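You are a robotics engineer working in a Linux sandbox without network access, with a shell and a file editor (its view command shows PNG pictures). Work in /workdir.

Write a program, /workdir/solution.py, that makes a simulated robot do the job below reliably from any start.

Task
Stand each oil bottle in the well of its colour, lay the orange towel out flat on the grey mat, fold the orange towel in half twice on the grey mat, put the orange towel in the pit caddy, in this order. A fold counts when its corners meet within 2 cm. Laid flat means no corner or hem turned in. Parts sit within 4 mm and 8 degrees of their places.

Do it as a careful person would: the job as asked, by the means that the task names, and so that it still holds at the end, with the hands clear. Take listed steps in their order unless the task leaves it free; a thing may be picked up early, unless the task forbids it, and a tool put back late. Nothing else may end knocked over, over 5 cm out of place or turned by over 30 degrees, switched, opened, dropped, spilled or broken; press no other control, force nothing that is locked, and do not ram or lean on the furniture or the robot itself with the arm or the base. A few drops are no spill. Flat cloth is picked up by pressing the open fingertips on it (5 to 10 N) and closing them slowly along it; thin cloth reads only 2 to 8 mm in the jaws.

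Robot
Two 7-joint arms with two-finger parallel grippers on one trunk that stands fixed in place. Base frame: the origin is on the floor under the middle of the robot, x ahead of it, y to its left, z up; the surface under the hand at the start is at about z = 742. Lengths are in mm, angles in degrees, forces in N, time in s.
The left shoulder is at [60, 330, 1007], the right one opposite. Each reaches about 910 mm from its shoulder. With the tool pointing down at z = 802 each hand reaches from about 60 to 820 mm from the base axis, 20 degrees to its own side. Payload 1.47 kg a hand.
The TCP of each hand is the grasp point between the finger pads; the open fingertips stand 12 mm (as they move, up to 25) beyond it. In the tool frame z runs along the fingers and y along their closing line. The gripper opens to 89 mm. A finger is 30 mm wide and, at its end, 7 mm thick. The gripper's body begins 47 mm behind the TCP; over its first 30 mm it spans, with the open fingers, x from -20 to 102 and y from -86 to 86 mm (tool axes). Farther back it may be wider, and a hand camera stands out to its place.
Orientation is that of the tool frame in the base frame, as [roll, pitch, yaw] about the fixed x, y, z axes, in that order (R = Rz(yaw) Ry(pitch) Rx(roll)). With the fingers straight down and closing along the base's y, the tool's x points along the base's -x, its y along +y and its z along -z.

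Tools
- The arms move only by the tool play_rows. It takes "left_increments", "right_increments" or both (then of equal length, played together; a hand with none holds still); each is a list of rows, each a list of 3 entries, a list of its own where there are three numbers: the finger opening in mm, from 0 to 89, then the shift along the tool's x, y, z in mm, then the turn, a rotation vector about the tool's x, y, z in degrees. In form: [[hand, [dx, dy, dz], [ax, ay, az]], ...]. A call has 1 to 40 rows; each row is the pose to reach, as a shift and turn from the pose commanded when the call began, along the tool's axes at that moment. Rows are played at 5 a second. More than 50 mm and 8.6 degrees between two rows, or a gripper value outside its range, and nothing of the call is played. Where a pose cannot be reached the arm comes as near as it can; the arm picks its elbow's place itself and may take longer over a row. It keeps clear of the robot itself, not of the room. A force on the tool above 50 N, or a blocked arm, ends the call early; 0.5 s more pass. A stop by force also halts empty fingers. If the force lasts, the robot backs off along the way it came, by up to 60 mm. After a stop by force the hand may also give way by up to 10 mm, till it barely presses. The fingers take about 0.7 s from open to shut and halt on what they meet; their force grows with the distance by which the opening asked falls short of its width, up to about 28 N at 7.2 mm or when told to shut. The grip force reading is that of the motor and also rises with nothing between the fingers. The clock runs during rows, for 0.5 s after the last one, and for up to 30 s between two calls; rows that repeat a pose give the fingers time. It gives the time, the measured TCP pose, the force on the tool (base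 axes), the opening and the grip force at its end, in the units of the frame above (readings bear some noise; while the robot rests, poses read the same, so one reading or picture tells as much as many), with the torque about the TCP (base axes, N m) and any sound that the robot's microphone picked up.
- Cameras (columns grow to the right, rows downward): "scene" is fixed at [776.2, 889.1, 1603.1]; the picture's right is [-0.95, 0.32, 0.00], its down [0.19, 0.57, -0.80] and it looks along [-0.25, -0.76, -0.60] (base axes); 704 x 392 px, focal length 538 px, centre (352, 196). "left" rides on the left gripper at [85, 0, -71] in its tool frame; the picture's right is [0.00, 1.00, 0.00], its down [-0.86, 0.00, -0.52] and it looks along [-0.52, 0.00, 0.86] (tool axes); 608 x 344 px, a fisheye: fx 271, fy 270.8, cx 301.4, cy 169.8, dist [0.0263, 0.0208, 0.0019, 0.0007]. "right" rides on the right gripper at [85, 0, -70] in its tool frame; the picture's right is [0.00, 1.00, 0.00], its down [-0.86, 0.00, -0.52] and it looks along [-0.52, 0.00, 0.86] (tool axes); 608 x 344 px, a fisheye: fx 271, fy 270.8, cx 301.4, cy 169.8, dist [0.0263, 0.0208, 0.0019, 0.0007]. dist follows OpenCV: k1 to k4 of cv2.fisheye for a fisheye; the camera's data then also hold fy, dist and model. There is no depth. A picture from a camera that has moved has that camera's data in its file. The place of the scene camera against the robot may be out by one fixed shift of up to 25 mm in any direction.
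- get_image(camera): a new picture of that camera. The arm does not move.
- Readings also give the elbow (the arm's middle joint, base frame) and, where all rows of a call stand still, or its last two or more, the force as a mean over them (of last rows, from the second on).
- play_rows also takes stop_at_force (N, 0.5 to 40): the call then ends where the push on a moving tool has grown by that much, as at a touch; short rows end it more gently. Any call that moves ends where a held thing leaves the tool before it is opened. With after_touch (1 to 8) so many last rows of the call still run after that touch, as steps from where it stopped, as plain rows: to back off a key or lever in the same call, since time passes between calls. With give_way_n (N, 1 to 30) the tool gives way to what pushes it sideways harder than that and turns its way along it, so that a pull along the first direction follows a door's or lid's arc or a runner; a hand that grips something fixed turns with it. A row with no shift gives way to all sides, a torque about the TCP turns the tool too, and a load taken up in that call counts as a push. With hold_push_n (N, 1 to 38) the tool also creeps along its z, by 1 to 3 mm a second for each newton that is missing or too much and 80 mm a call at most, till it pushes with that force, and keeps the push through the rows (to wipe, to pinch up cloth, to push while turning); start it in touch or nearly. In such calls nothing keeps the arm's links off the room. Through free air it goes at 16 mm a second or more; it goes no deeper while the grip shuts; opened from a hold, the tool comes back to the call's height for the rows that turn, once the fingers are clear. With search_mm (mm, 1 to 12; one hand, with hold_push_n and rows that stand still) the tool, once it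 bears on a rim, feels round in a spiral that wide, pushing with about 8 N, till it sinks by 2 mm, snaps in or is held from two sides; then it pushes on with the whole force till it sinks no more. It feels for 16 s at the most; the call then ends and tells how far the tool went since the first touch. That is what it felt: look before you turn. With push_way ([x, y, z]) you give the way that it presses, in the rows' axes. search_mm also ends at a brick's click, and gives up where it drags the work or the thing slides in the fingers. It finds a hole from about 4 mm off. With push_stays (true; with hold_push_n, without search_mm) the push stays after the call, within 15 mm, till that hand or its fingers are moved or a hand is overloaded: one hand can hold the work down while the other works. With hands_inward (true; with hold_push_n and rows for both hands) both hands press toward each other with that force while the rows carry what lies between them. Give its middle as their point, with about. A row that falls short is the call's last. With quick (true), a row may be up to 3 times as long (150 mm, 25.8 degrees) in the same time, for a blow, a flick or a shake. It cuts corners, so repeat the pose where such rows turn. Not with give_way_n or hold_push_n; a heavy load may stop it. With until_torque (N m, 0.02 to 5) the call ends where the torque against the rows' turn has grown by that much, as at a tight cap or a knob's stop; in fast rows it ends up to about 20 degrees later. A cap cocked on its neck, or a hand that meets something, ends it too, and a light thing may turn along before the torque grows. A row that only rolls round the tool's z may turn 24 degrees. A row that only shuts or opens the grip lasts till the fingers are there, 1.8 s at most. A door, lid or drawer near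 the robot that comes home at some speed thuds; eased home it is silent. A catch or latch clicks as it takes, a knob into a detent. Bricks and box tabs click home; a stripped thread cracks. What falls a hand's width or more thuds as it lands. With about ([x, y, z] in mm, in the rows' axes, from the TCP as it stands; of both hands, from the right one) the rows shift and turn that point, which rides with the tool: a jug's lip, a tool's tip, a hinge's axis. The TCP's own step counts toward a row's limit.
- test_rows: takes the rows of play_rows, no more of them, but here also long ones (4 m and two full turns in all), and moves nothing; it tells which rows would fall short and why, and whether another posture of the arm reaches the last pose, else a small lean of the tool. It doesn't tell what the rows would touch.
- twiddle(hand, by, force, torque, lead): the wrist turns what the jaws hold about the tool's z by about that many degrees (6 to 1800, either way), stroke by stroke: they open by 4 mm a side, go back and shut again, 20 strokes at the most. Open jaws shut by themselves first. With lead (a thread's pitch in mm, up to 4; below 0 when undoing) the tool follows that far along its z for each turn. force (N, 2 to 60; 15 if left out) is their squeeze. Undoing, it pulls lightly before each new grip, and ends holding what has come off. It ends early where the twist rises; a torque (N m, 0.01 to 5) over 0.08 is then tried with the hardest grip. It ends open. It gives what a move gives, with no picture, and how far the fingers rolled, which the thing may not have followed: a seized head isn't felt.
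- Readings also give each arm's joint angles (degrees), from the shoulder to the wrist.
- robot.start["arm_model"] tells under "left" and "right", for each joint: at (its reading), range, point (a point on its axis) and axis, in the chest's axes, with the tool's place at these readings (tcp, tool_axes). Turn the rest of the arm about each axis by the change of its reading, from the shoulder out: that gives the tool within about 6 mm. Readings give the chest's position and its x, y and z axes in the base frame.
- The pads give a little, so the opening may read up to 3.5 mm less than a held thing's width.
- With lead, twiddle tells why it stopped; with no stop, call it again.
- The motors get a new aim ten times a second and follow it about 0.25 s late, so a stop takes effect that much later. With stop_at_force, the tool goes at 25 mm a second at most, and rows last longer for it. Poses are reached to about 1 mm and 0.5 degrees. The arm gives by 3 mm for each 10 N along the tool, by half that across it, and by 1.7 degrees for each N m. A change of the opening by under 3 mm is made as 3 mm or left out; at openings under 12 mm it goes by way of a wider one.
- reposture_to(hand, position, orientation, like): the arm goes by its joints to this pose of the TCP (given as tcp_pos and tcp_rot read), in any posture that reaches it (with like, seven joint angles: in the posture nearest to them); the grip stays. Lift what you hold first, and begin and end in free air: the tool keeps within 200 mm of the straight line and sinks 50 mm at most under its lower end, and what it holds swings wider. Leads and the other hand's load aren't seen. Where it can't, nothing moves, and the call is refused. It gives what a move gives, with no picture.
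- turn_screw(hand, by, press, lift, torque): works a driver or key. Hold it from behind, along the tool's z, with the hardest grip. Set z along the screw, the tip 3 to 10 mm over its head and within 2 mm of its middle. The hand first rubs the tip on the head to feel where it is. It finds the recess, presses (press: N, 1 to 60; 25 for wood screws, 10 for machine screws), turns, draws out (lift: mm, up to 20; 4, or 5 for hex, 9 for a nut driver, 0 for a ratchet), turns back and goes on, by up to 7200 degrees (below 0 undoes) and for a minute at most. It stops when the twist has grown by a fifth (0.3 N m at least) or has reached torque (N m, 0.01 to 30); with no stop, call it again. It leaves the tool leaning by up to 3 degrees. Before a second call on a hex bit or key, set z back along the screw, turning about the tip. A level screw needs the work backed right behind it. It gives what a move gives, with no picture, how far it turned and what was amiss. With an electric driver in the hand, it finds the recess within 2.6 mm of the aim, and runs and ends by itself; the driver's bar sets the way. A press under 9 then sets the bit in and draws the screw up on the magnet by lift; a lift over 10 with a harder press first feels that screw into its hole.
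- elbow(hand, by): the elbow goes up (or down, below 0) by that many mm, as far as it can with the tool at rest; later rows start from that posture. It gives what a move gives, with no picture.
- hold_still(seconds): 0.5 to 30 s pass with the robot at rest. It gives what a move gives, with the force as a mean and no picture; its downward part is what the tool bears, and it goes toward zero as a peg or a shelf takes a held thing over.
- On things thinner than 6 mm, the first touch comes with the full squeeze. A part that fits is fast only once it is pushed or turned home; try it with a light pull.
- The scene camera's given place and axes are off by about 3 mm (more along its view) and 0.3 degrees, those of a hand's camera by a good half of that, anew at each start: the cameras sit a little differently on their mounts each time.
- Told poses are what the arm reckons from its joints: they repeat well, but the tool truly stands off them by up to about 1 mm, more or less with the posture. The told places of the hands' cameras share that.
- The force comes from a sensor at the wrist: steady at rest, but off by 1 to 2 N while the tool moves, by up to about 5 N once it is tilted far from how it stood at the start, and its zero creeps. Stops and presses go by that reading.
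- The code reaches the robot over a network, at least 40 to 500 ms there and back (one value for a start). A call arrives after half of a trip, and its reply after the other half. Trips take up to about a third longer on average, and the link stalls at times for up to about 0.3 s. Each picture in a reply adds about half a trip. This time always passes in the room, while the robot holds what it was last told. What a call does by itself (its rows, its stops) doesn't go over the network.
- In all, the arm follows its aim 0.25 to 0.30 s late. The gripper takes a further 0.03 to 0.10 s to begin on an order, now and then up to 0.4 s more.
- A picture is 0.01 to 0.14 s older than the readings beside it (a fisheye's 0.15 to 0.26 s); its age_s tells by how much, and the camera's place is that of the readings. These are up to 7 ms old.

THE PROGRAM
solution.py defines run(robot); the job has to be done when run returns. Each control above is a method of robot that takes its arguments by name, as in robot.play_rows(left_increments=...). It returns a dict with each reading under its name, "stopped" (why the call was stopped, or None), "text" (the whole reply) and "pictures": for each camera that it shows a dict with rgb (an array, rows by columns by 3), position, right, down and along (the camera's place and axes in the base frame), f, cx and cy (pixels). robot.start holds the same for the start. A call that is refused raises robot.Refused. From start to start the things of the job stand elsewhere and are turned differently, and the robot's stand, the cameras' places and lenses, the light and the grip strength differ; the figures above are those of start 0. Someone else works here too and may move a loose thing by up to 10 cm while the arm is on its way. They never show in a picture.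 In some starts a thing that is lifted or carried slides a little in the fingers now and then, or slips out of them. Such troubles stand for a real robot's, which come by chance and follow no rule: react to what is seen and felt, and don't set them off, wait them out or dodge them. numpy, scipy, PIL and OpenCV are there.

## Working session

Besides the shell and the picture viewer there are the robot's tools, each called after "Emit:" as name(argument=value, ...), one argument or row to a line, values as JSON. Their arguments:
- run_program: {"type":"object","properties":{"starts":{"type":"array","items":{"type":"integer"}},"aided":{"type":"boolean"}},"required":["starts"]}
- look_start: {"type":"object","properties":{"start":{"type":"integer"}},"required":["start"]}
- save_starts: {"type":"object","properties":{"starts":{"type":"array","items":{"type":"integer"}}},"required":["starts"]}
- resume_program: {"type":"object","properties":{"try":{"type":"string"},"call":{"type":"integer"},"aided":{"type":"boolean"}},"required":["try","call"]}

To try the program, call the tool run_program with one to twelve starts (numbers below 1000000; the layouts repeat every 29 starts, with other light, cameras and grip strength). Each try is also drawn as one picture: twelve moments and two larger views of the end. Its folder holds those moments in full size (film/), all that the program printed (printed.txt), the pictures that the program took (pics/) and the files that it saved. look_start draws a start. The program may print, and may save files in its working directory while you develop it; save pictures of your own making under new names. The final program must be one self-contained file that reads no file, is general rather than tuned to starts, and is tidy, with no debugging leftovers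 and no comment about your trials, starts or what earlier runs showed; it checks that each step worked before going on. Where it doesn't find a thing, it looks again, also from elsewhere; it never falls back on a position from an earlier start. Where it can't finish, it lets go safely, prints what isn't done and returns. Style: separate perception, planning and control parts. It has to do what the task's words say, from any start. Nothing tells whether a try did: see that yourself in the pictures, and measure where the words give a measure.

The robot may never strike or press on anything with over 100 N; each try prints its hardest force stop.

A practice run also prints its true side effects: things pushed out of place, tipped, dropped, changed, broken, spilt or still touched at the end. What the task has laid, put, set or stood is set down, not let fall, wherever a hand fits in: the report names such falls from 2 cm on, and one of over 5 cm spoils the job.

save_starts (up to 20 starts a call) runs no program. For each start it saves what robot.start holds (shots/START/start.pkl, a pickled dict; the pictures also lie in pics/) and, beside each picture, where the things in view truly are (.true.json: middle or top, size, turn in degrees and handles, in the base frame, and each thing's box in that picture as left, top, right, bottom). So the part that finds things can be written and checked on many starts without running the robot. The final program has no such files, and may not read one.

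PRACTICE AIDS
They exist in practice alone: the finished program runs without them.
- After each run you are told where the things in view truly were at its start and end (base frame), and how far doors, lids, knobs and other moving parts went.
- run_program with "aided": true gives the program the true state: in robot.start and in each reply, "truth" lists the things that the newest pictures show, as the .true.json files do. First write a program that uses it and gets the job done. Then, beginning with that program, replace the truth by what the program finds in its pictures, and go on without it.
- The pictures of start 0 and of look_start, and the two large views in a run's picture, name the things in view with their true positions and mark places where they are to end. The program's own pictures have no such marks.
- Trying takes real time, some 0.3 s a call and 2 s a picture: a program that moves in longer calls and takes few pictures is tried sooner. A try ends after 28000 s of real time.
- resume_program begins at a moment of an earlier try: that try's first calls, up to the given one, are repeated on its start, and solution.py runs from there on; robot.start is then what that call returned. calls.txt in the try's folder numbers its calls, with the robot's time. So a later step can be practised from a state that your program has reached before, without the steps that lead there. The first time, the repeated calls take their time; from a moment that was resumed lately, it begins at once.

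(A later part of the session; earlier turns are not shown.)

```bash
cd /workdir && cat build.sh && wc -l src/*.py dev/hook.py dev/e40.py && cat src/a_base.py src/d_ctl.py
```

```text
cd /workdir; cat src/a_base.py src/b*.py src/c*.py src/d*.py src/e*.py "$@" > solution.py; python3 -m pyflakes solution.py 2>/dev/null | head; python3 -c "import ast;ast.parse(open('solution.py').read())"
  125 src/a_base.py
  254 src/b_see.py
  172 src/b_see2.py
  122 src/c_plan.py
  268 src/c_plan2.py
   51 src/c_plan3.py
  107 src/d_ctl.py
  178 src/e_bottles.py
  186 src/e_towel.py
   41 dev/hook.py
   20 dev/e40.py
 1524 total
"""Stands the oil bottles in their wells, spreads and folds the towel, and puts it in the caddy.

The file has five parts: geometry, perception, planning, control and the steps of the job.
Lengths are in mm, angles in degrees, forces in N; places are in the robot's base frame.
"""
from collections import namedtuple
from contextlib import suppress
from itertools import combinations, permutations, product

import cv2
import numpy as np
from scipy.spatial.transform import Rotation

# The robot
HANDS = ("left", "right")
SHOULDER = {"left": np.array([60.0, 330.0, 1007.0]), "right": np.array([60.0, -330.0, 1007.0])}
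WRIST_TO_TCP = 247.0
WRIST_OFFSET = 76.0
FULL_STRETCH = 640.0            # shoulder to wrist, with the elbow not quite straight
EASY_STRETCH = 625.0
ELBOW_ROOM = 300.0              # a wrist nearer to its shoulder drives the elbow back
CAMERA_IN_TOOL = np.array([85.0, 0.0, -71.0])
CLEAR_VIEW = 21.0               # from the tool's z to the middle of what the fingers leave free
TIP = 25.0                      # how far the nearly shut fingertips stand beyond the TCP
OPEN = 89.0

# The things
TABLE = 742.0
HUES = {"red": 4.0, "yellow": 54.0, "green": 135.0, "blue": 218.0, "purple": 279.0}
RIM = 776.5                     # height of the rings on the wells
WELL_PITCH = 35.5
WELLS_TO_TRAY = 135.0           # from the row of wells to the middle of the tray
CADDY_SIZE = (274.0, 184.0)
WELLS_TO_MIDDLE = 115.0
FLOOR = 744.5                   # floor of the tray and of the wells
BOTTLE_RADIUS = 13.0
BOTTLE_HEIGHT = 95.0
CAP_HEIGHT = 78.0               # middle of the cap over the bottle's foot
GRIP_HEIGHT = 66.0              # TCP over the foot of a held bottle
FOOT_HIDDEN = 1.3               # the foot's rounded edge looks this much farther off than it is
MAT_SIZE = np.array([494.0, 474.0])
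TOWEL_LENGTH, TOWEL_WIDTH = 372.0, 257.0
CARRY = 1135.0                  # height of fingertips that carry the hanging towel
FRONT = 45.0                    # how far behind the mat's front edge the towel is laid
TRAIL_SLANT = 30.0
TRAIL_SKEW = 25.0


# ======================================================================================
# Geometry
# ======================================================================================

Pose = namedtuple("Pose", "pos yaw lean grip")
Pose.__doc__ = """A pose of a hand: the tool points down with its camera toward the heading
`yaw`; then the fingers swing out along the level vector `lean`, by its length in degrees."""


def pose_at(xy, z, yaw, grip, lean=(0.0, 0.0)):
    return Pose(np.array([xy[0], xy[1], z], float), float(yaw), np.array(lean, float), float(grip))


def norm(v):
    return float(np.linalg.norm(v))


def unit(v):
    return np.asarray(v, float) / max(norm(v), 1e-9)


def wrap(angle):
    return (angle + 180.0) % 360.0 - 180.0


def heading(v):
    return float(np.degrees(np.arctan2(v[1], v[0])))


def way(angle):
    return np.array([np.cos(np.radians(angle)), np.sin(np.radians(angle))])


def left_of(v):
    return np.array([-v[1], v[0]])


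def swing(lean):
    return Rotation.from_rotvec([lean[1], -lean[0], 0.0], degrees=True)


def rotation(pose):
    return swing(pose.lean) * Rotation.from_euler("xyz", [180.0, 0.0, pose.yaw], degrees=True)


def pose_from(position, turn, grip):
    axis = turn.apply([0.0, 0.0, 1.0])
    lean = unit(axis[:2]) * np.degrees(np.arctan2(norm(axis[:2]), -axis[2]))
    yaw = heading((swing(lean).inv() * turn).apply([1.0, 0.0, 0.0]))
    return Pose(np.array(position, float), yaw, lean, grip)


def fingertip(pose):
    return pose.pos + rotation(pose).apply([0.0, 0.0, TIP])


def by_fingertip(pose):
    """The pose that has its fingertips where the given one has its TCP."""
    return pose._replace(pos=2 * pose.pos - fingertip(pose))


def shifted(pose, xy=(0.0, 0.0), z=0.0):
    return pose._replace(pos=pose.pos + [xy[0], xy[1], z])


def project(picture, points):
    """Pixels (column, row) at which a hand camera shows points of the base frame."""
    d = np.asarray(points, float) - picture["position"]
    x, y, z = d @ picture["right"], d @ picture["down"], d @ picture["along"]
    r = np.maximum(np.hypot(x, y), 1e-9)
    angle = np.arctan2(r, z)
    k, a2 = picture["dist"], angle * angle
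    scale = angle * (1 + a2 * (k[0] + a2 * (k[1] + a2 * (k[2] + a2 * k[3])))) / r
    return np.stack([picture["cx"] + picture["f"] * x * scale,
                     picture["cy"] + picture["fy"] * y * scale], -1)


# ======================================================================================
# Control
# ======================================================================================

class Arms:
    """Plays poses on the robot and keeps its latest readings."""

    def __init__(self, robot):
        self.robot = robot
        self.reading = robot.start
        self.grip = {hand: 0.0 if robot.start[hand + "_grasp_force"] > 10 else self.width(hand)
                     for hand in HANDS}

    def turn(self, hand):
        return Rotation.from_euler("xyz", self.reading[hand + "_tcp_rot"], degrees=True)

    def pose(self, hand):
        return pose_from(self.reading[hand + "_tcp_pos"], self.turn(hand), self.grip[hand])

    def width(self, hand):
        return float(self.reading[hand + "_gripper_width"])

    def force(self, hand):
        return np.array(self.reading[hand + "_force"], float)

    def play(self, rows, **options):
        """One call: `rows` holds, for each row, the poses by hand. True if it ran to its end."""
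        for hand in rows[0]:
            back, start = self.turn(hand).inv(), self.pose(hand).pos
            options[hand + "_increments"] = [
                [float(np.clip(row[hand].grip, 0.0, OPEN)),
                 back.apply(row[hand].pos - start).tolist(),
                 (back * rotation(row[hand])).as_rotvec(degrees=True).tolist()] for row in rows]
        self.reading = self.robot.play_rows(**options)
        self.grip.update({hand: pose.grip for hand, pose in rows[-1].items()})
        return not self.reading["stopped"]

    def move(self, goals, step=45.0, least=1, rest=0, **options):
        """Takes hands through poses, in step with each other. True if nothing stopped them.

        `goals` gives a pose or a list of poses by hand, `step` the longest row, `least` the
        fewest rows from one pose to the next, and `rest` the rows of standing still at the end.
        """
        goals = {hand: [goal] if isinstance(goal, Pose) else list(goal)
                 for hand, goal in goals.items()}
        legs = [{hand: poses[min(i, len(poses) - 1)] for hand, poses in goals.items()}
                for i in range(max(map(len, goals.values())))]
        for _ in range(8):
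            start, rows, leg_of_row = {hand: self.pose(hand) for hand in goals}, [], []
            for number, leg in enumerate(legs):
                count = max(least, *(rows_needed(h, start[h], leg[h], step) for h in leg))
                rows += [{h: blend(h, start[h], leg[h], k / count) for h in leg}
                         for k in range(1, count + 1)]
                leg_of_row += [number] * count
                start = leg
            if len(rows) <= 40:
                return self.play((rows + rows[-1:] * rest)[:40], **options)
            if not self.play(rows[:40], **options):
                break
            legs = legs[leg_of_row[40]:]
        return False

    def travel(self, goals, rest=0):
        """Takes hands to poses through free air, each keeping out of the other's way."""
        legs = plan_travel({hand: self.pose(hand) for hand in HANDS}, goals)
        return all([self.move(leg, rest=rest if leg is legs[-1] else 0) for leg in legs])

    def shift(self, hands, xy=(0.0, 0.0), z=0.0, **options):
        return self.move({hand: shifted(self.pose(hand), xy, z) for hand in hands}, **options)

    def set_grip(self, hands, grip, least=1, **options):
        return self.move({hand: self.pose(hand)._replace(grip=grip) for hand in hands},
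                         least=least, **options)

    def wait(self, seconds):
        self.reading = self.robot.hold_still(seconds=seconds)

    def unwind(self, hand, pose):
        """Goes to a pose by the joints, ending with the elbow up and the wrist unwound."""
        side = -1.0 if hand == "left" else 1.0
        like = [side * bearing(hand, pose.pos), 10, 0, 100, 0, 80, -side * roll(hand, pose)]
        try:
            self.reading = self.robot.reposture_to(
                hand=hand, position=pose.pos.tolist(), like=like,
                orientation=rotation(pose).as_euler("xyz", degrees=True).tolist())
        except self.robot.Refused:
            self.move({hand: pose})

    def straighten(self, hand):
        """Unwinds a resting arm whose upper joints have turned over."""
        if abs(self.reading[hand + "_joint angles"][2]) > 90.0:
            self.unwind(hand, rest_pose(hand))

    def picture(self, hand):
        picture = dict(self.robot.get_image(camera=hand)["pictures"][hand])
        for key in ("position", "right", "down", "along"):
            picture[key] = np.array(picture[key], float)
        picture["rgb"] = np.ascontiguousarray(picture["rgb"], np.uint8)
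        picture["covered"] = gripper_mask(picture, self.pose(hand)._replace(grip=self.width(hand)))
        return picture

    def look(self, hand, pose):
        """Goes to a pose, lets the picture catch up, and takes it."""
        self.travel({hand: pose}, rest=2)
        return self.picture(hand)
```

```bash
cd /workdir && cat src/c_plan.py src/c_plan2.py src/c_plan3.py
```

```text
# ======================================================================================
# Planning
# ======================================================================================

def bearing(hand, xy):
    """Heading from a hand's shoulder to a place."""
    return heading(np.asarray(xy)[:2] - SHOULDER[hand][:2])


def roll(hand, pose):
    """About the angle of the wrist's last joint; 0 with the camera away from the shoulder."""
    return wrap(pose.yaw - bearing(hand, pose.pos))


def wrist_of(hand, pose):
    """The way from the shoulder to the wrist, and the tool's z."""
    axis = rotation(pose).apply([0.0, 0.0, 1.0])
    return pose.pos - WRIST_TO_TCP * axis - SHOULDER[hand], axis


def stretch(hand, pose):
    """How far the arm has to reach for a pose."""
    wrist, axis = wrist_of(hand, pose)
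    return float(np.hypot(wrist @ axis, norm(np.cross(wrist, axis)) - WRIST_OFFSET))


def strain(hand, pose):
    """By how much the wrist is too far from the shoulder or too near to it."""
    return max(stretch(hand, pose) - EASY_STRETCH, ELBOW_ROOM - norm(wrist_of(hand, pose)[0][:2]), 0.0)


def easiest(hand, poses):
    """The first of some poses that doesn't strain the arm, or else the one that does so least."""
    strained = []
    for pose in poses:
        if not strain(hand, pose):
            return pose
        strained.append(pose)
    return min(strained, key=lambda pose: strain(hand, pose))


def within_reach(hand, pose):
    """Brings the fingertips to a pose's place, swung out or in just as far as the arm needs."""
    outward = way(bearing(hand, pose.pos))
    return easiest(hand, (by_fingertip(pose._replace(lean=pose.lean + extra * outward))
                          for extra in sorted(range(-36, 61, 3), key=abs)))


def drawn_in(hand, pose, limit=FULL_STRETCH):
    """The pose, moved toward the shoulder just as far as the arm needs."""
    inward = -way(bearing(hand, pose.pos))
    while stretch(hand, pose) > limit:
        pose = shifted(pose, 3.0 * inward)
    return pose


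def view_pose(hand, xy, height, yaw=None):
    """Puts the hand's camera over a place on the table, or as nearly over it as it gets."""
    outward = bearing(hand, xy)
    yaw = outward if yaw is None else yaw

    def tilted(extra):
        pose = pose_at(xy, TABLE, yaw, OPEN, CLEAR_VIEW * way(yaw) + extra * way(outward))
        ray = rotation(pose).apply([*way(CLEAR_VIEW) @ [[0.0, 0.0, 1.0], [-1.0, 0.0, 0.0]]])
        return pose._replace(pos=pose.pos + ray * height / ray[2] - rotation(pose).apply(CAMERA_IN_TOOL))

    return drawn_in(hand, easiest(hand, map(tilted, sorted(range(-20, 50, 2), key=abs))), EASY_STRETCH)


def rest_pose(hand):
    return pose_at((520.0, 400.0) if hand == "left" else (400.0, -450.0), 1080.0, 0.0, OPEN)


def blend(hand, a, b, share):
    """The pose part of the way from a to b; the wrist never rolls through its far side."""
    turn = roll(hand, b) - roll(hand, a) + wrap(bearing(hand, b.pos) - bearing(hand, a.pos))
    return Pose(a.pos + (b.pos - a.pos) * share, a.yaw + turn * share,
                a.lean + (b.lean - a.lean) * share, a.grip + (b.grip - a.grip) * share)


def rows_needed(hand, a, b, step):
    turn = blend(hand, a, b, 1.0).yaw - a.yaw
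    slant = np.radians(max(norm(a.lean), norm(b.lean)))
    angle = np.hypot(turn, norm(b.lean - a.lean)) * (1 + 0.35 * slant)
    return int(np.ceil(max(norm(b.pos - a.pos) / step, angle / 7.8, 1.0)))


# ------------------------------------------------------------------------------ bottles

BottleGrasp = namedtuple("BottleGrasp", "hand pitch pick_yaw place_yaw")
OVER_BOTTLES = BOTTLE_HEIGHT + 8.0      # lift that takes a held bottle over the others


def bottle_pose(grasp, xy, yaw, lift, grip):
    """The pose that holds an upright bottle `lift` above the caddy's floor."""
    z = FLOOR + GRIP_HEIGHT + lift + 0.1 * grasp.pitch
    return pose_at(xy, z, yaw, grip, grasp.pitch * way(yaw))


def plan_bottle(caddy, bottle, colour, hands=HANDS):
    """The most upright way to carry a bottle to its well.

    At the well the fingers have to close across the row, to pass the bottles beside it.
    """
    well, best = caddy.well(colour), None
    for hand in hands:
        for pitch in range(0, 46, 5):
            for skew in (0, -10, 10, -20, 20):
                for turn in (0.0, 180.0):
                    yaw = heading(caddy.row) + turn + skew
                    wrist = abs(wrap(yaw - bearing(hand, well)))
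                    grasp = BottleGrasp(hand, pitch, bearing(hand, bottle) if pitch else yaw, yaw)
                    need = max(stretch(hand, bottle_pose(grasp, xy, y, OVER_BOTTLES, 0))
                               for xy, y in ((bottle, grasp.pick_yaw), (well, yaw)))
                    cost = (pitch + 0.7 * abs(skew) + 0.05 * wrist + 0.5 * max(wrist - 110, 0)
                            + 0.2 * max(need - EASY_STRETCH, 0) + 5 * max(need - FULL_STRETCH, 0)
                            + (12 if hand == "right" else 0))
                    if best is None or cost < best[0]:
                        best = cost, grasp
    return best[1]




# ---------------------------------------------------------------------------- clearances

Room = namedtuple("Room", "caddy mat")


def balls(hand, pose):
    """Centres and radii of balls that cover a hand, its wrist and its forearm."""
    finger = pose.grip / 2 + 2.0
    shape = np.array([[0, -finger, 5, 16], [0, finger, 5, 16], [0, -finger - 6, -28, 20],
                      [0, finger + 6, -28, 20], [0, -62, -66, 25], [0, 62, -66, 25],
                      [0, 0, -72, 32], [45, 0, -72, 27], [82, 0, -72, 26], [0, 0, -135, 50],
                      [0, 0, -190, 50], [0, 0, -WRIST_TO_TCP, 60]], float)
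    centres = pose.pos + rotation(pose).apply(shape[:, :3])
    back = [*-way(bearing(hand, centres[-1])), 0.35]
    forearm = centres[-1] + np.outer([76, 150, 225, 300], back)
    return np.vstack([centres, forearm]), np.append(shape[:, 3], [62.0] * 4)


def gap_between(poses):
    """The clearance between the two arms."""
    (a, a_radii), (b, b_radii) = (balls(hand, poses[hand]) for hand in HANDS)
    return float((np.linalg.norm(a[:, None] - b, axis=2) - a_radii[:, None] - b_radii).min())


def gap_to_room(caddy, hand, pose):
    """The clearance from an arm to the caddy and its bottles, and from all but the fingers to the table."""
    centres, radii = balls(hand, pose)
    offsets = (centres[:, :2] - caddy.middle) @ np.transpose([caddy.inward, caddy.row])
    to_walls = np.abs(offsets - [WELLS_TO_MIDDLE, 0.0]) - np.array(CADDY_SIZE) / 2
    to_bottles = np.abs(offsets) - [BOTTLE_RADIUS, 2 * WELL_PITCH + BOTTLE_RADIUS]
    gaps = [np.linalg.norm(np.column_stack([level, centres[:, 2] - top]).clip(0), axis=1) - radii
            for level, top in ((to_walls, RIM + 4.0), (to_bottles, FLOOR + BOTTLE_HEIGHT))]
    return float(min(np.min(gaps), (centres[:, 2] - radii)[4:].min() - TABLE))


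def least_gap(start, legs):
    """The least clearance between the arms on their way through poses."""
    poses, gaps = dict(start), []
    for leg in legs:
        gaps += [gap_between({h: blend(h, poses[h], leg.get(h, poses[h]), share) for h in HANDS})
                 for share in np.linspace(0.125, 1.0, 8)]
        poses.update(leg)
    return min(gaps)


def plan_travel(now, goals):
    """Legs that take the hands to their goals through free air without meeting each other."""
    ends = {**now, **goals}
    singly = [[{hand: goals[hand]} for hand in order if hand in goals] for order in (HANDS, HANDS[::-1])]
    aside = [[{a: rest_pose(a)}, {b: ends[b]}] + ([{a: goals[a]}] if a in goals else [])
             for a, b in (HANDS, HANDS[::-1]) if b in goals]
    apart = [[{hand: rest_pose(hand) for hand in HANDS}, goals]]
    options = [[goals]] + singly + aside + apart
    wanted = min(40.0, gap_between(now) - 1.0, gap_between(ends) - 1.0 if len(goals) == 2 else 40.0)
    return max(options, key=lambda legs: min(least_gap(now, legs), wanted))


def awkwardness(room, hand, pose):
    """The cost of a pose; over 10 where the arm can't take it or would come near something.

    The farther the robot stands from the table, the less room its elbows have behind it.
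    """
    too_near = max(225.0, -room.mat.depth(np.zeros(2)) - 60.0) - norm(wrist_of(hand, pose)[0][:2])
    return (norm(pose.lean) / 25.0 + (abs(roll(hand, pose)) / 150.0) ** 4
            + max(abs(roll(hand, pose)) - 145.0, 0.0) + max(too_near, 0.0) + max(too_near / 60.0 + 1.0, 0.0)
            + max(stretch(hand, pose) - FULL_STRETCH, 0.0)
            + 2.0 * max(12.0 - gap_to_room(room.caddy, hand, pose), 0.0))


# --------------------------------------------------------------------- spreading the towel

Pinch = namedtuple("Pinch", "pose slide")
Pinch.__doc__ = "The open hand on the cloth, and the way that it slides while it shuts."


class Pair(namedtuple("Pair", "yaws span out slant")):
    """Two hands whose fingertips hold the towel `span` apart, across the heading `out`.

    `yaws` gives the yaw of each against that heading; they lean toward each other by `slant`.
    """

    def at(self, middle, z):
        left = left_of(way(self.out))
        return {hand: within_reach(hand, pose_at(middle + side * self.span / 2 * left, z,
                                                 self.out + self.yaws[hand], 0.0, -side * self.slant * left))
                for hand, side in zip(HANDS, (1.0, -1.0))}


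def pair_of(poses, slant=0.0):
    across = (fingertip(poses["left"]) - fingertip(poses["right"]))[:2]
    out = heading(across) - 90.0
    return Pair({hand: wrap(pose.yaw - out) for hand, pose in poses.items()}, norm(across), out, slant)


def middle_of(poses):
    return np.mean([fingertip(pose)[:2] for pose in poses.values()], axis=0)


def pinch_at(hand, xy, yaw, opening, slide=(0.0, 0.0), pitch=0.0):
    """A pinch with both fingertips on the table: for reach, it may only tip about its closing line."""
    outward = np.sign(way(yaw) @ way(bearing(hand, xy)))
    for extra in range(0, 31, 2):
        tilt = np.clip(pitch + outward * extra, -30.0, 30.0)
        pose = by_fingertip(pose_at(xy + np.clip(0.6 * tilt, -7.0, 7.0) * way(yaw), TABLE, yaw,
                                    opening, tilt * way(yaw)))
        if stretch(hand, pose) < EASY_STRETCH:
            break
    return Pinch(pose, np.array(slide, float))


def approach(pinches):
    """The poses from which the hands come down on the cloth."""
    return {hand: drawn_in(hand, shifted(pinch.pose, z=150.0)) for hand, pinch in pinches.items()}


def clear_side(room, length):
    """How far to the left of the mat's middle a length of the towel can lie, clear of the caddy."""
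    wells = np.array([room.caddy.well(colour) for colour in room.caddy.order])
    for side in range(70, -91, -5):
        hem = np.linspace(*(room.mat.place(FRONT + depth, side + TOWEL_WIDTH / 2) for depth in (0.0, length)), 20)
        if (min(room.caddy.distance(xy) for xy in hem) > 30.0
                and np.linalg.norm(hem[:11, None] - wells, axis=2).min() > 90.0):
            break
    return float(side)


def plan_lift(mat, poses, slant):
    """Legs that lift the towel with both hands and bring it over the front of the mat."""
    middle, front = middle_of(poses), mat.place(110.0, 0.0)
    raised = {hand: drawn_in(hand, shifted(pose, z=170.0)._replace(grip=0.0)) for hand, pose in poses.items()}
    square = pair_of(poses, slant)._replace(out=heading(mat.out))
    return [raised, square.at((middle + front) / 2, CARRY), square.at(front, CARRY)]


def can_lift(mat, pinches, slant):
    """Whether both hands can pinch, lift and lay without meeting or winding a wrist round."""
    poses = {hand: pinch.pose for hand, pinch in pinches.items()}
    if gap_between(poses) < 18.0:
        return False
    legs = [poses] + plan_lift(mat, poses, slant)
    legs.append(pair_of(legs[-1], slant).at(mat.place(300.0, -40.0), TABLE + 30.0))
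    rolls = np.array([[roll(hand, leg[hand]) for hand in HANDS] for leg in legs])
    return (np.abs(rolls).max() < 148.0 and np.abs(np.diff(rolls, axis=0)).max() < 150.0
            and least_gap(approach(pinches), legs) > 18.0)


def straddles(room, hand, tip, inset):
    """Ways in which a hand can take a tip of the towel between its fingers, with their costs."""
    xy, opening = tip.xy + inset * tip.inward, 38.0 + inset
    for _ in range(12):
        if room.mat.depth(xy) - abs(left_of(tip.inward) @ room.mat.out) * opening / 2 < -12.0:
            xy, opening = xy + 3.0 * tip.inward, min(opening + 5.0, 86.0)
    moved = norm(xy - tip.xy) - inset
    options = [(abs(skew) / 50.0, pinch_at(hand, xy, heading(tip.inward) + turn + skew, opening, pitch=pitch))
               for turn, skew, pitch in product((0.0, 180.0), (0.0, 30.0, -30.0), (0.0, 20.0, -20.0))]
    return [(cost + moved / 20.0 + awkwardness(room, hand, pinch.pose), pinch) for cost, pinch in options]


def hem_pinches(room, hand, tip, along):
    """Ways in which a hand can gather a square corner along one of its hems, with their costs."""
    inward = left_of(along) * np.sign(left_of(along) @ tip.inward)
    xy = tip.xy + 11.0 * inward + 19.0 * along
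    if not (85.0 < tip.angle < 118.0 and 0.5 < along @ tip.inward < 0.87 and room.mat.depth(tip.xy) > -12.0):
        return []
    options = [pinch_at(hand, xy, heading(inward) + turn, 42.0, 16.0 * along, pitch)
               for turn, pitch in product((0.0, 180.0), (0.0, 13.0, -13.0, 24.0, -24.0))]
    return [(awkwardness(room, hand, pinch.pose), pinch) for pinch in options]


def doubt(tip):
    """True corners are mostly sharp, and the stripe runs far from them."""
    return max(tip.angle - 108.0, 0.0) / 8.0 + 2.0 * np.clip((60.0 - tip.to_stripe) / 30.0, 0.0, 1.0)


def promise(edge):
    """What holding an edge by its ends is worth: a short hem most, then any straight edge."""
    straight = np.clip((0.25 - edge.bulge / edge.length) / 0.15, 0.0, 1.0)
    worth = (1.5 * straight * (edge.length < 395.0) - max(220.0 - edge.length, 0.0) / 30.0
             + min(edge.length, 300.0) / 200.0)
    if edge.stripe_off is not None and edge.length < 290.0:
        worth += 3.0 * (np.clip((80.0 - abs(edge.stripe_off)) / 35.0, 0.0, 1.0) * (0.5 + 0.5 * straight)
                        * np.clip((50.0 - edge.stripe_slant) / 20.0, 0.0, 1.0))
    return worth


def plan_tips(room, cloth, inset):
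    """Pinches for both hands on the two most promising tips that they can take together."""
    tips, plans = cloth.tips(), []
    known = {(hand, tip.index): straddles(room, hand, tip, inset) for hand in HANDS for tip in tips}
    for left, right in permutations(tips, 2):
        across = left.xy - right.xy
        if norm(across) < 125.0 or unit(across) @ room.mat.left < -0.35:
            continue
        options = [[(cost + 0.8, pinch) for cost, pinch in known[hand, tip.index]]
                   + hem_pinches(room, hand, tip, along)
                   for hand, tip, along in (("left", left, -unit(across)), ("right", right, unit(across)))]
        base = doubt(left) + doubt(right) - promise(cloth.edge(left, right))
        base += 0.7 * (left_of(across) @ (left.inward + right.inward) > 0.0)
        plans += [(base + 0.4 * (cost + more), {"left": a, "right": b})
                  for (cost, a), (more, b) in product(*options) if max(cost, more) < 6.0]
    for cost, plan in sorted(plans, key=lambda entry: entry[0])[:3000]:
        if can_lift(room.mat, plan, TRAIL_SLANT):
            dbg('tips',[(r1(t.xy),round(t.angle)) for t in tips],round(cost,1))
            return plan
    return None


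def plan_tip(room, cloth, inset):
    """A pinch for one hand on the likeliest corner."""
    options = [(doubt(tip) + cost + (hand == "left"), {hand: pinch}) for tip in cloth.tips() for hand in HANDS
               for cost, pinch in straddles(room, hand, tip, inset)]
    options += [(6.0 + awkwardness(room, hand, pinch.pose), {hand: pinch}) for hand in HANDS
                for pinch in (pinch_at(hand, cloth.middle, yaw, 60.0) for yaw in range(0, 360, 45))]
    return min(options, key=lambda entry: entry[0])[1]


def plan_hem(room, cloth):
    """Pinches on the corners of a short hem that lies flat and faces the robot."""
    for left, right in permutations(cloth.tips(), 2):
        edge, across = cloth.edge(left, right), unit(left.xy - right.xy)
        if (edge.stripe_off is None or not 222.0 < edge.length < 270.0 or edge.bulge > 12.0
                or abs(edge.stripe_off) > 28.0 or edge.stripe_slant > 8.0 or across @ room.mat.left < 0.2
                or left_of(across) @ left.inward > 0.0):
            continue
        options = hem_pinches(room, "left", left, -across), hem_pinches(room, "right", right, across)
        plans = [(cost + more, {"left": a, "right": b}) for (cost, a), (more, b) in product(*options)]
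        for cost, plan in sorted(plans, key=lambda entry: entry[0]):
            if cost < 4.0 and can_lift(room.mat, plan, 0.0):
                return plan
    return None


def plan_trail(room, pair):
    """Legs that draw the hanging towel away from the robot, so that its free end trails.

    A wide hold is laid askew, which turns one of the short hems toward the robot.
    """
    mat, low, options = room.mat, TABLE + 25.0, []
    hang = min(TOWEL_LENGTH * TOWEL_WIDTH / (pair.span + 45.0), TOWEL_LENGTH) - 15.0
    skew = TRAIL_SKEW if pair.span > 285.0 else 0.0
    for less, depth, side in product((0.0, 30.0, 60.0), (310.0, 285.0, 260.0), range(30, -101, -15)):
        laying = pair._replace(span=min(pair.span, 370.0) - less * (skew > 0.0), out=heading(mat.out) + skew)
        poses = laying.at(mat.place(depth, side), low)
        left, right = (fingertip(poses[hand])[:2] for hand in HANDS)
        faults = [-215.0 - mat.side(right), 55.0 - room.caddy.distance(left), norm(poses["left"].lean) - 42.0,
                  18.0 - gap_between(poses)]
        faults += [10.0 - gap_to_room(room.caddy, hand, pose._replace(grip=60.0)) for hand, pose in poses.items()]
        options.append((max(0.0, *faults), len(options), laying, depth, side))
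        if not options[-1][0]:
            break
    fault, _, laying, depth, side = min(options)
    first, touch = 15.0 + laying.span / 2 * np.sin(np.radians(skew)), TABLE + hang
    travel = depth - first
    half = max(touch - 0.4 * travel, low + 0.45 * (touch - low))
    stops = [(first, CARRY), (first, touch + 10.0), (first + 0.55 * travel, half),
             (depth, max(half - 0.55 * travel, low + 10.0)), (depth, low + fault)]
    return [laying.at(mat.place(depth, side), z) for depth, z in stops]


def plan_draw(mat, hand, pose):
    """Legs in which one hand lifts the towel and draws it out along the front of the mat."""
    toward, middle = (-1.0, 10.0) if hand == "right" else (1.0, 50.0)
    stops = [(pose.pos[:2], max(pose.pos[2], TABLE + 200.0)), (mat.place(80.0, middle - 170.0 * toward), CARRY + 20.0),
             (mat.place(100.0, middle + 160.0 * toward), TABLE + 95.0), (mat.place(100.0, middle + 170.0 * toward), TABLE + 25.0)]
    wrist = np.clip(roll(hand, pose), -120.0, 120.0)
    return [{hand: within_reach(hand, pose_at(xy, z, bearing(hand, xy) + wrist, 0.0))} for xy, z in stops]


# ----------------------------------------------------------------------- folding the towel

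def lies_ready(room, cloth):
    """Whether the flat towel lies lengthwise on the mat, where the hands can fold it."""
    box = cloth.box(room.mat.out)
    return (box.depth > box.width and box.out @ room.mat.out > 0.97 and room.mat.margin(cloth.outline) > 3.0
            and plan_halving(room, cloth) is not None)


def plan_halving(room, cloth):
    """Pinches that raise a ridge across the middle of the flat towel."""
    box = cloth.box(room.mat.out)
    near_left, near_right, far_right, far_left = cloth.corners(box)
    left = (near_left + far_left) / 2 + (SKEW - BIAS) * box.out
    right = (near_right + far_right) / 2 - (SKEW + BIAS) * box.out
    across = unit(left - right)
    options = [[(awkwardness(room, hand, pinch.pose), pinch)
                for pinch in (pinch_at(hand, xy, heading(across) + turn, 44.0) for turn in (0.0, 180.0))]
               for hand, xy in (("left", left - 20.0 * across), ("right", right + 20.0 * across))]
    plans = [(cost + more, {"left": a, "right": b}) for (cost, a), (more, b) in product(*options)
             if max(cost, more) < 6.0 and gap_between({"left": a.pose, "right": b.pose}) > 18.0]
    return min(plans, key=lambda entry: entry[0])[1] if plans else None


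def plan_doubling(room, poses):
    """Legs that lift the ridge till both halves hang, and legs that lay them down together."""
    pair, side = pair_of(poses), clear_side(room, TOWEL_LENGTH / 2 + 20.0)
    square = pair._replace(out=heading(room.mat.out))
    stops = ((200.0, 198.0), (160.0, 153.0), (100.0, 98.0), (20.0, 25.0), (0.0, 8.0))
    legs = [square.at(room.mat.place(FRONT + 15.0 + depth, side), TABLE + z) for depth, z in stops]
    return [pair.at(middle_of(poses), TABLE + 208.0), legs[0]], legs[1:]


def plan_turnover(room, cloth):
    """The right hand's pinch on the left edge, its arc to the right edge, and the packet's middle."""
    box = cloth.box(room.mat.out)
    near_left, near_right, far_right, far_left = cloth.corners(box)
    start, end = far_left + 70.0 * unit(near_left - far_left), far_right + 70.0 * unit(near_right - far_right)
    over, inset, opening = -left_of(box.out), 25.0, 44.0
    end = start + over * ((end - start) @ over)
    yaw = heading(box.out)
    pinch = pinch_at("right", start + inset * over, yaw, opening, 18.0 * over)
    radius, legs = norm(end - start) / 2 - inset - opening / 2, []
    for share in (0.2, 0.35, 0.5, 0.65, 0.8, 0.92, 1.0):
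        xy = (start + end) / 2 - over * (radius * np.cos(np.pi * share) + SHORT * share)
        z = TABLE + 3.0 + 27.0 * share + 0.78 * radius * np.sin(np.pi * share)
        lean = -50.0 * np.clip((share - 0.35) / 0.55, 0.0, 1.0) * over
        legs.append({"right": by_fingertip(pose_at(xy, z, yaw, 0.0, lean + pinch.pose.lean))})
    return pinch, legs, box.place(0.0, -box.width / 4)
```

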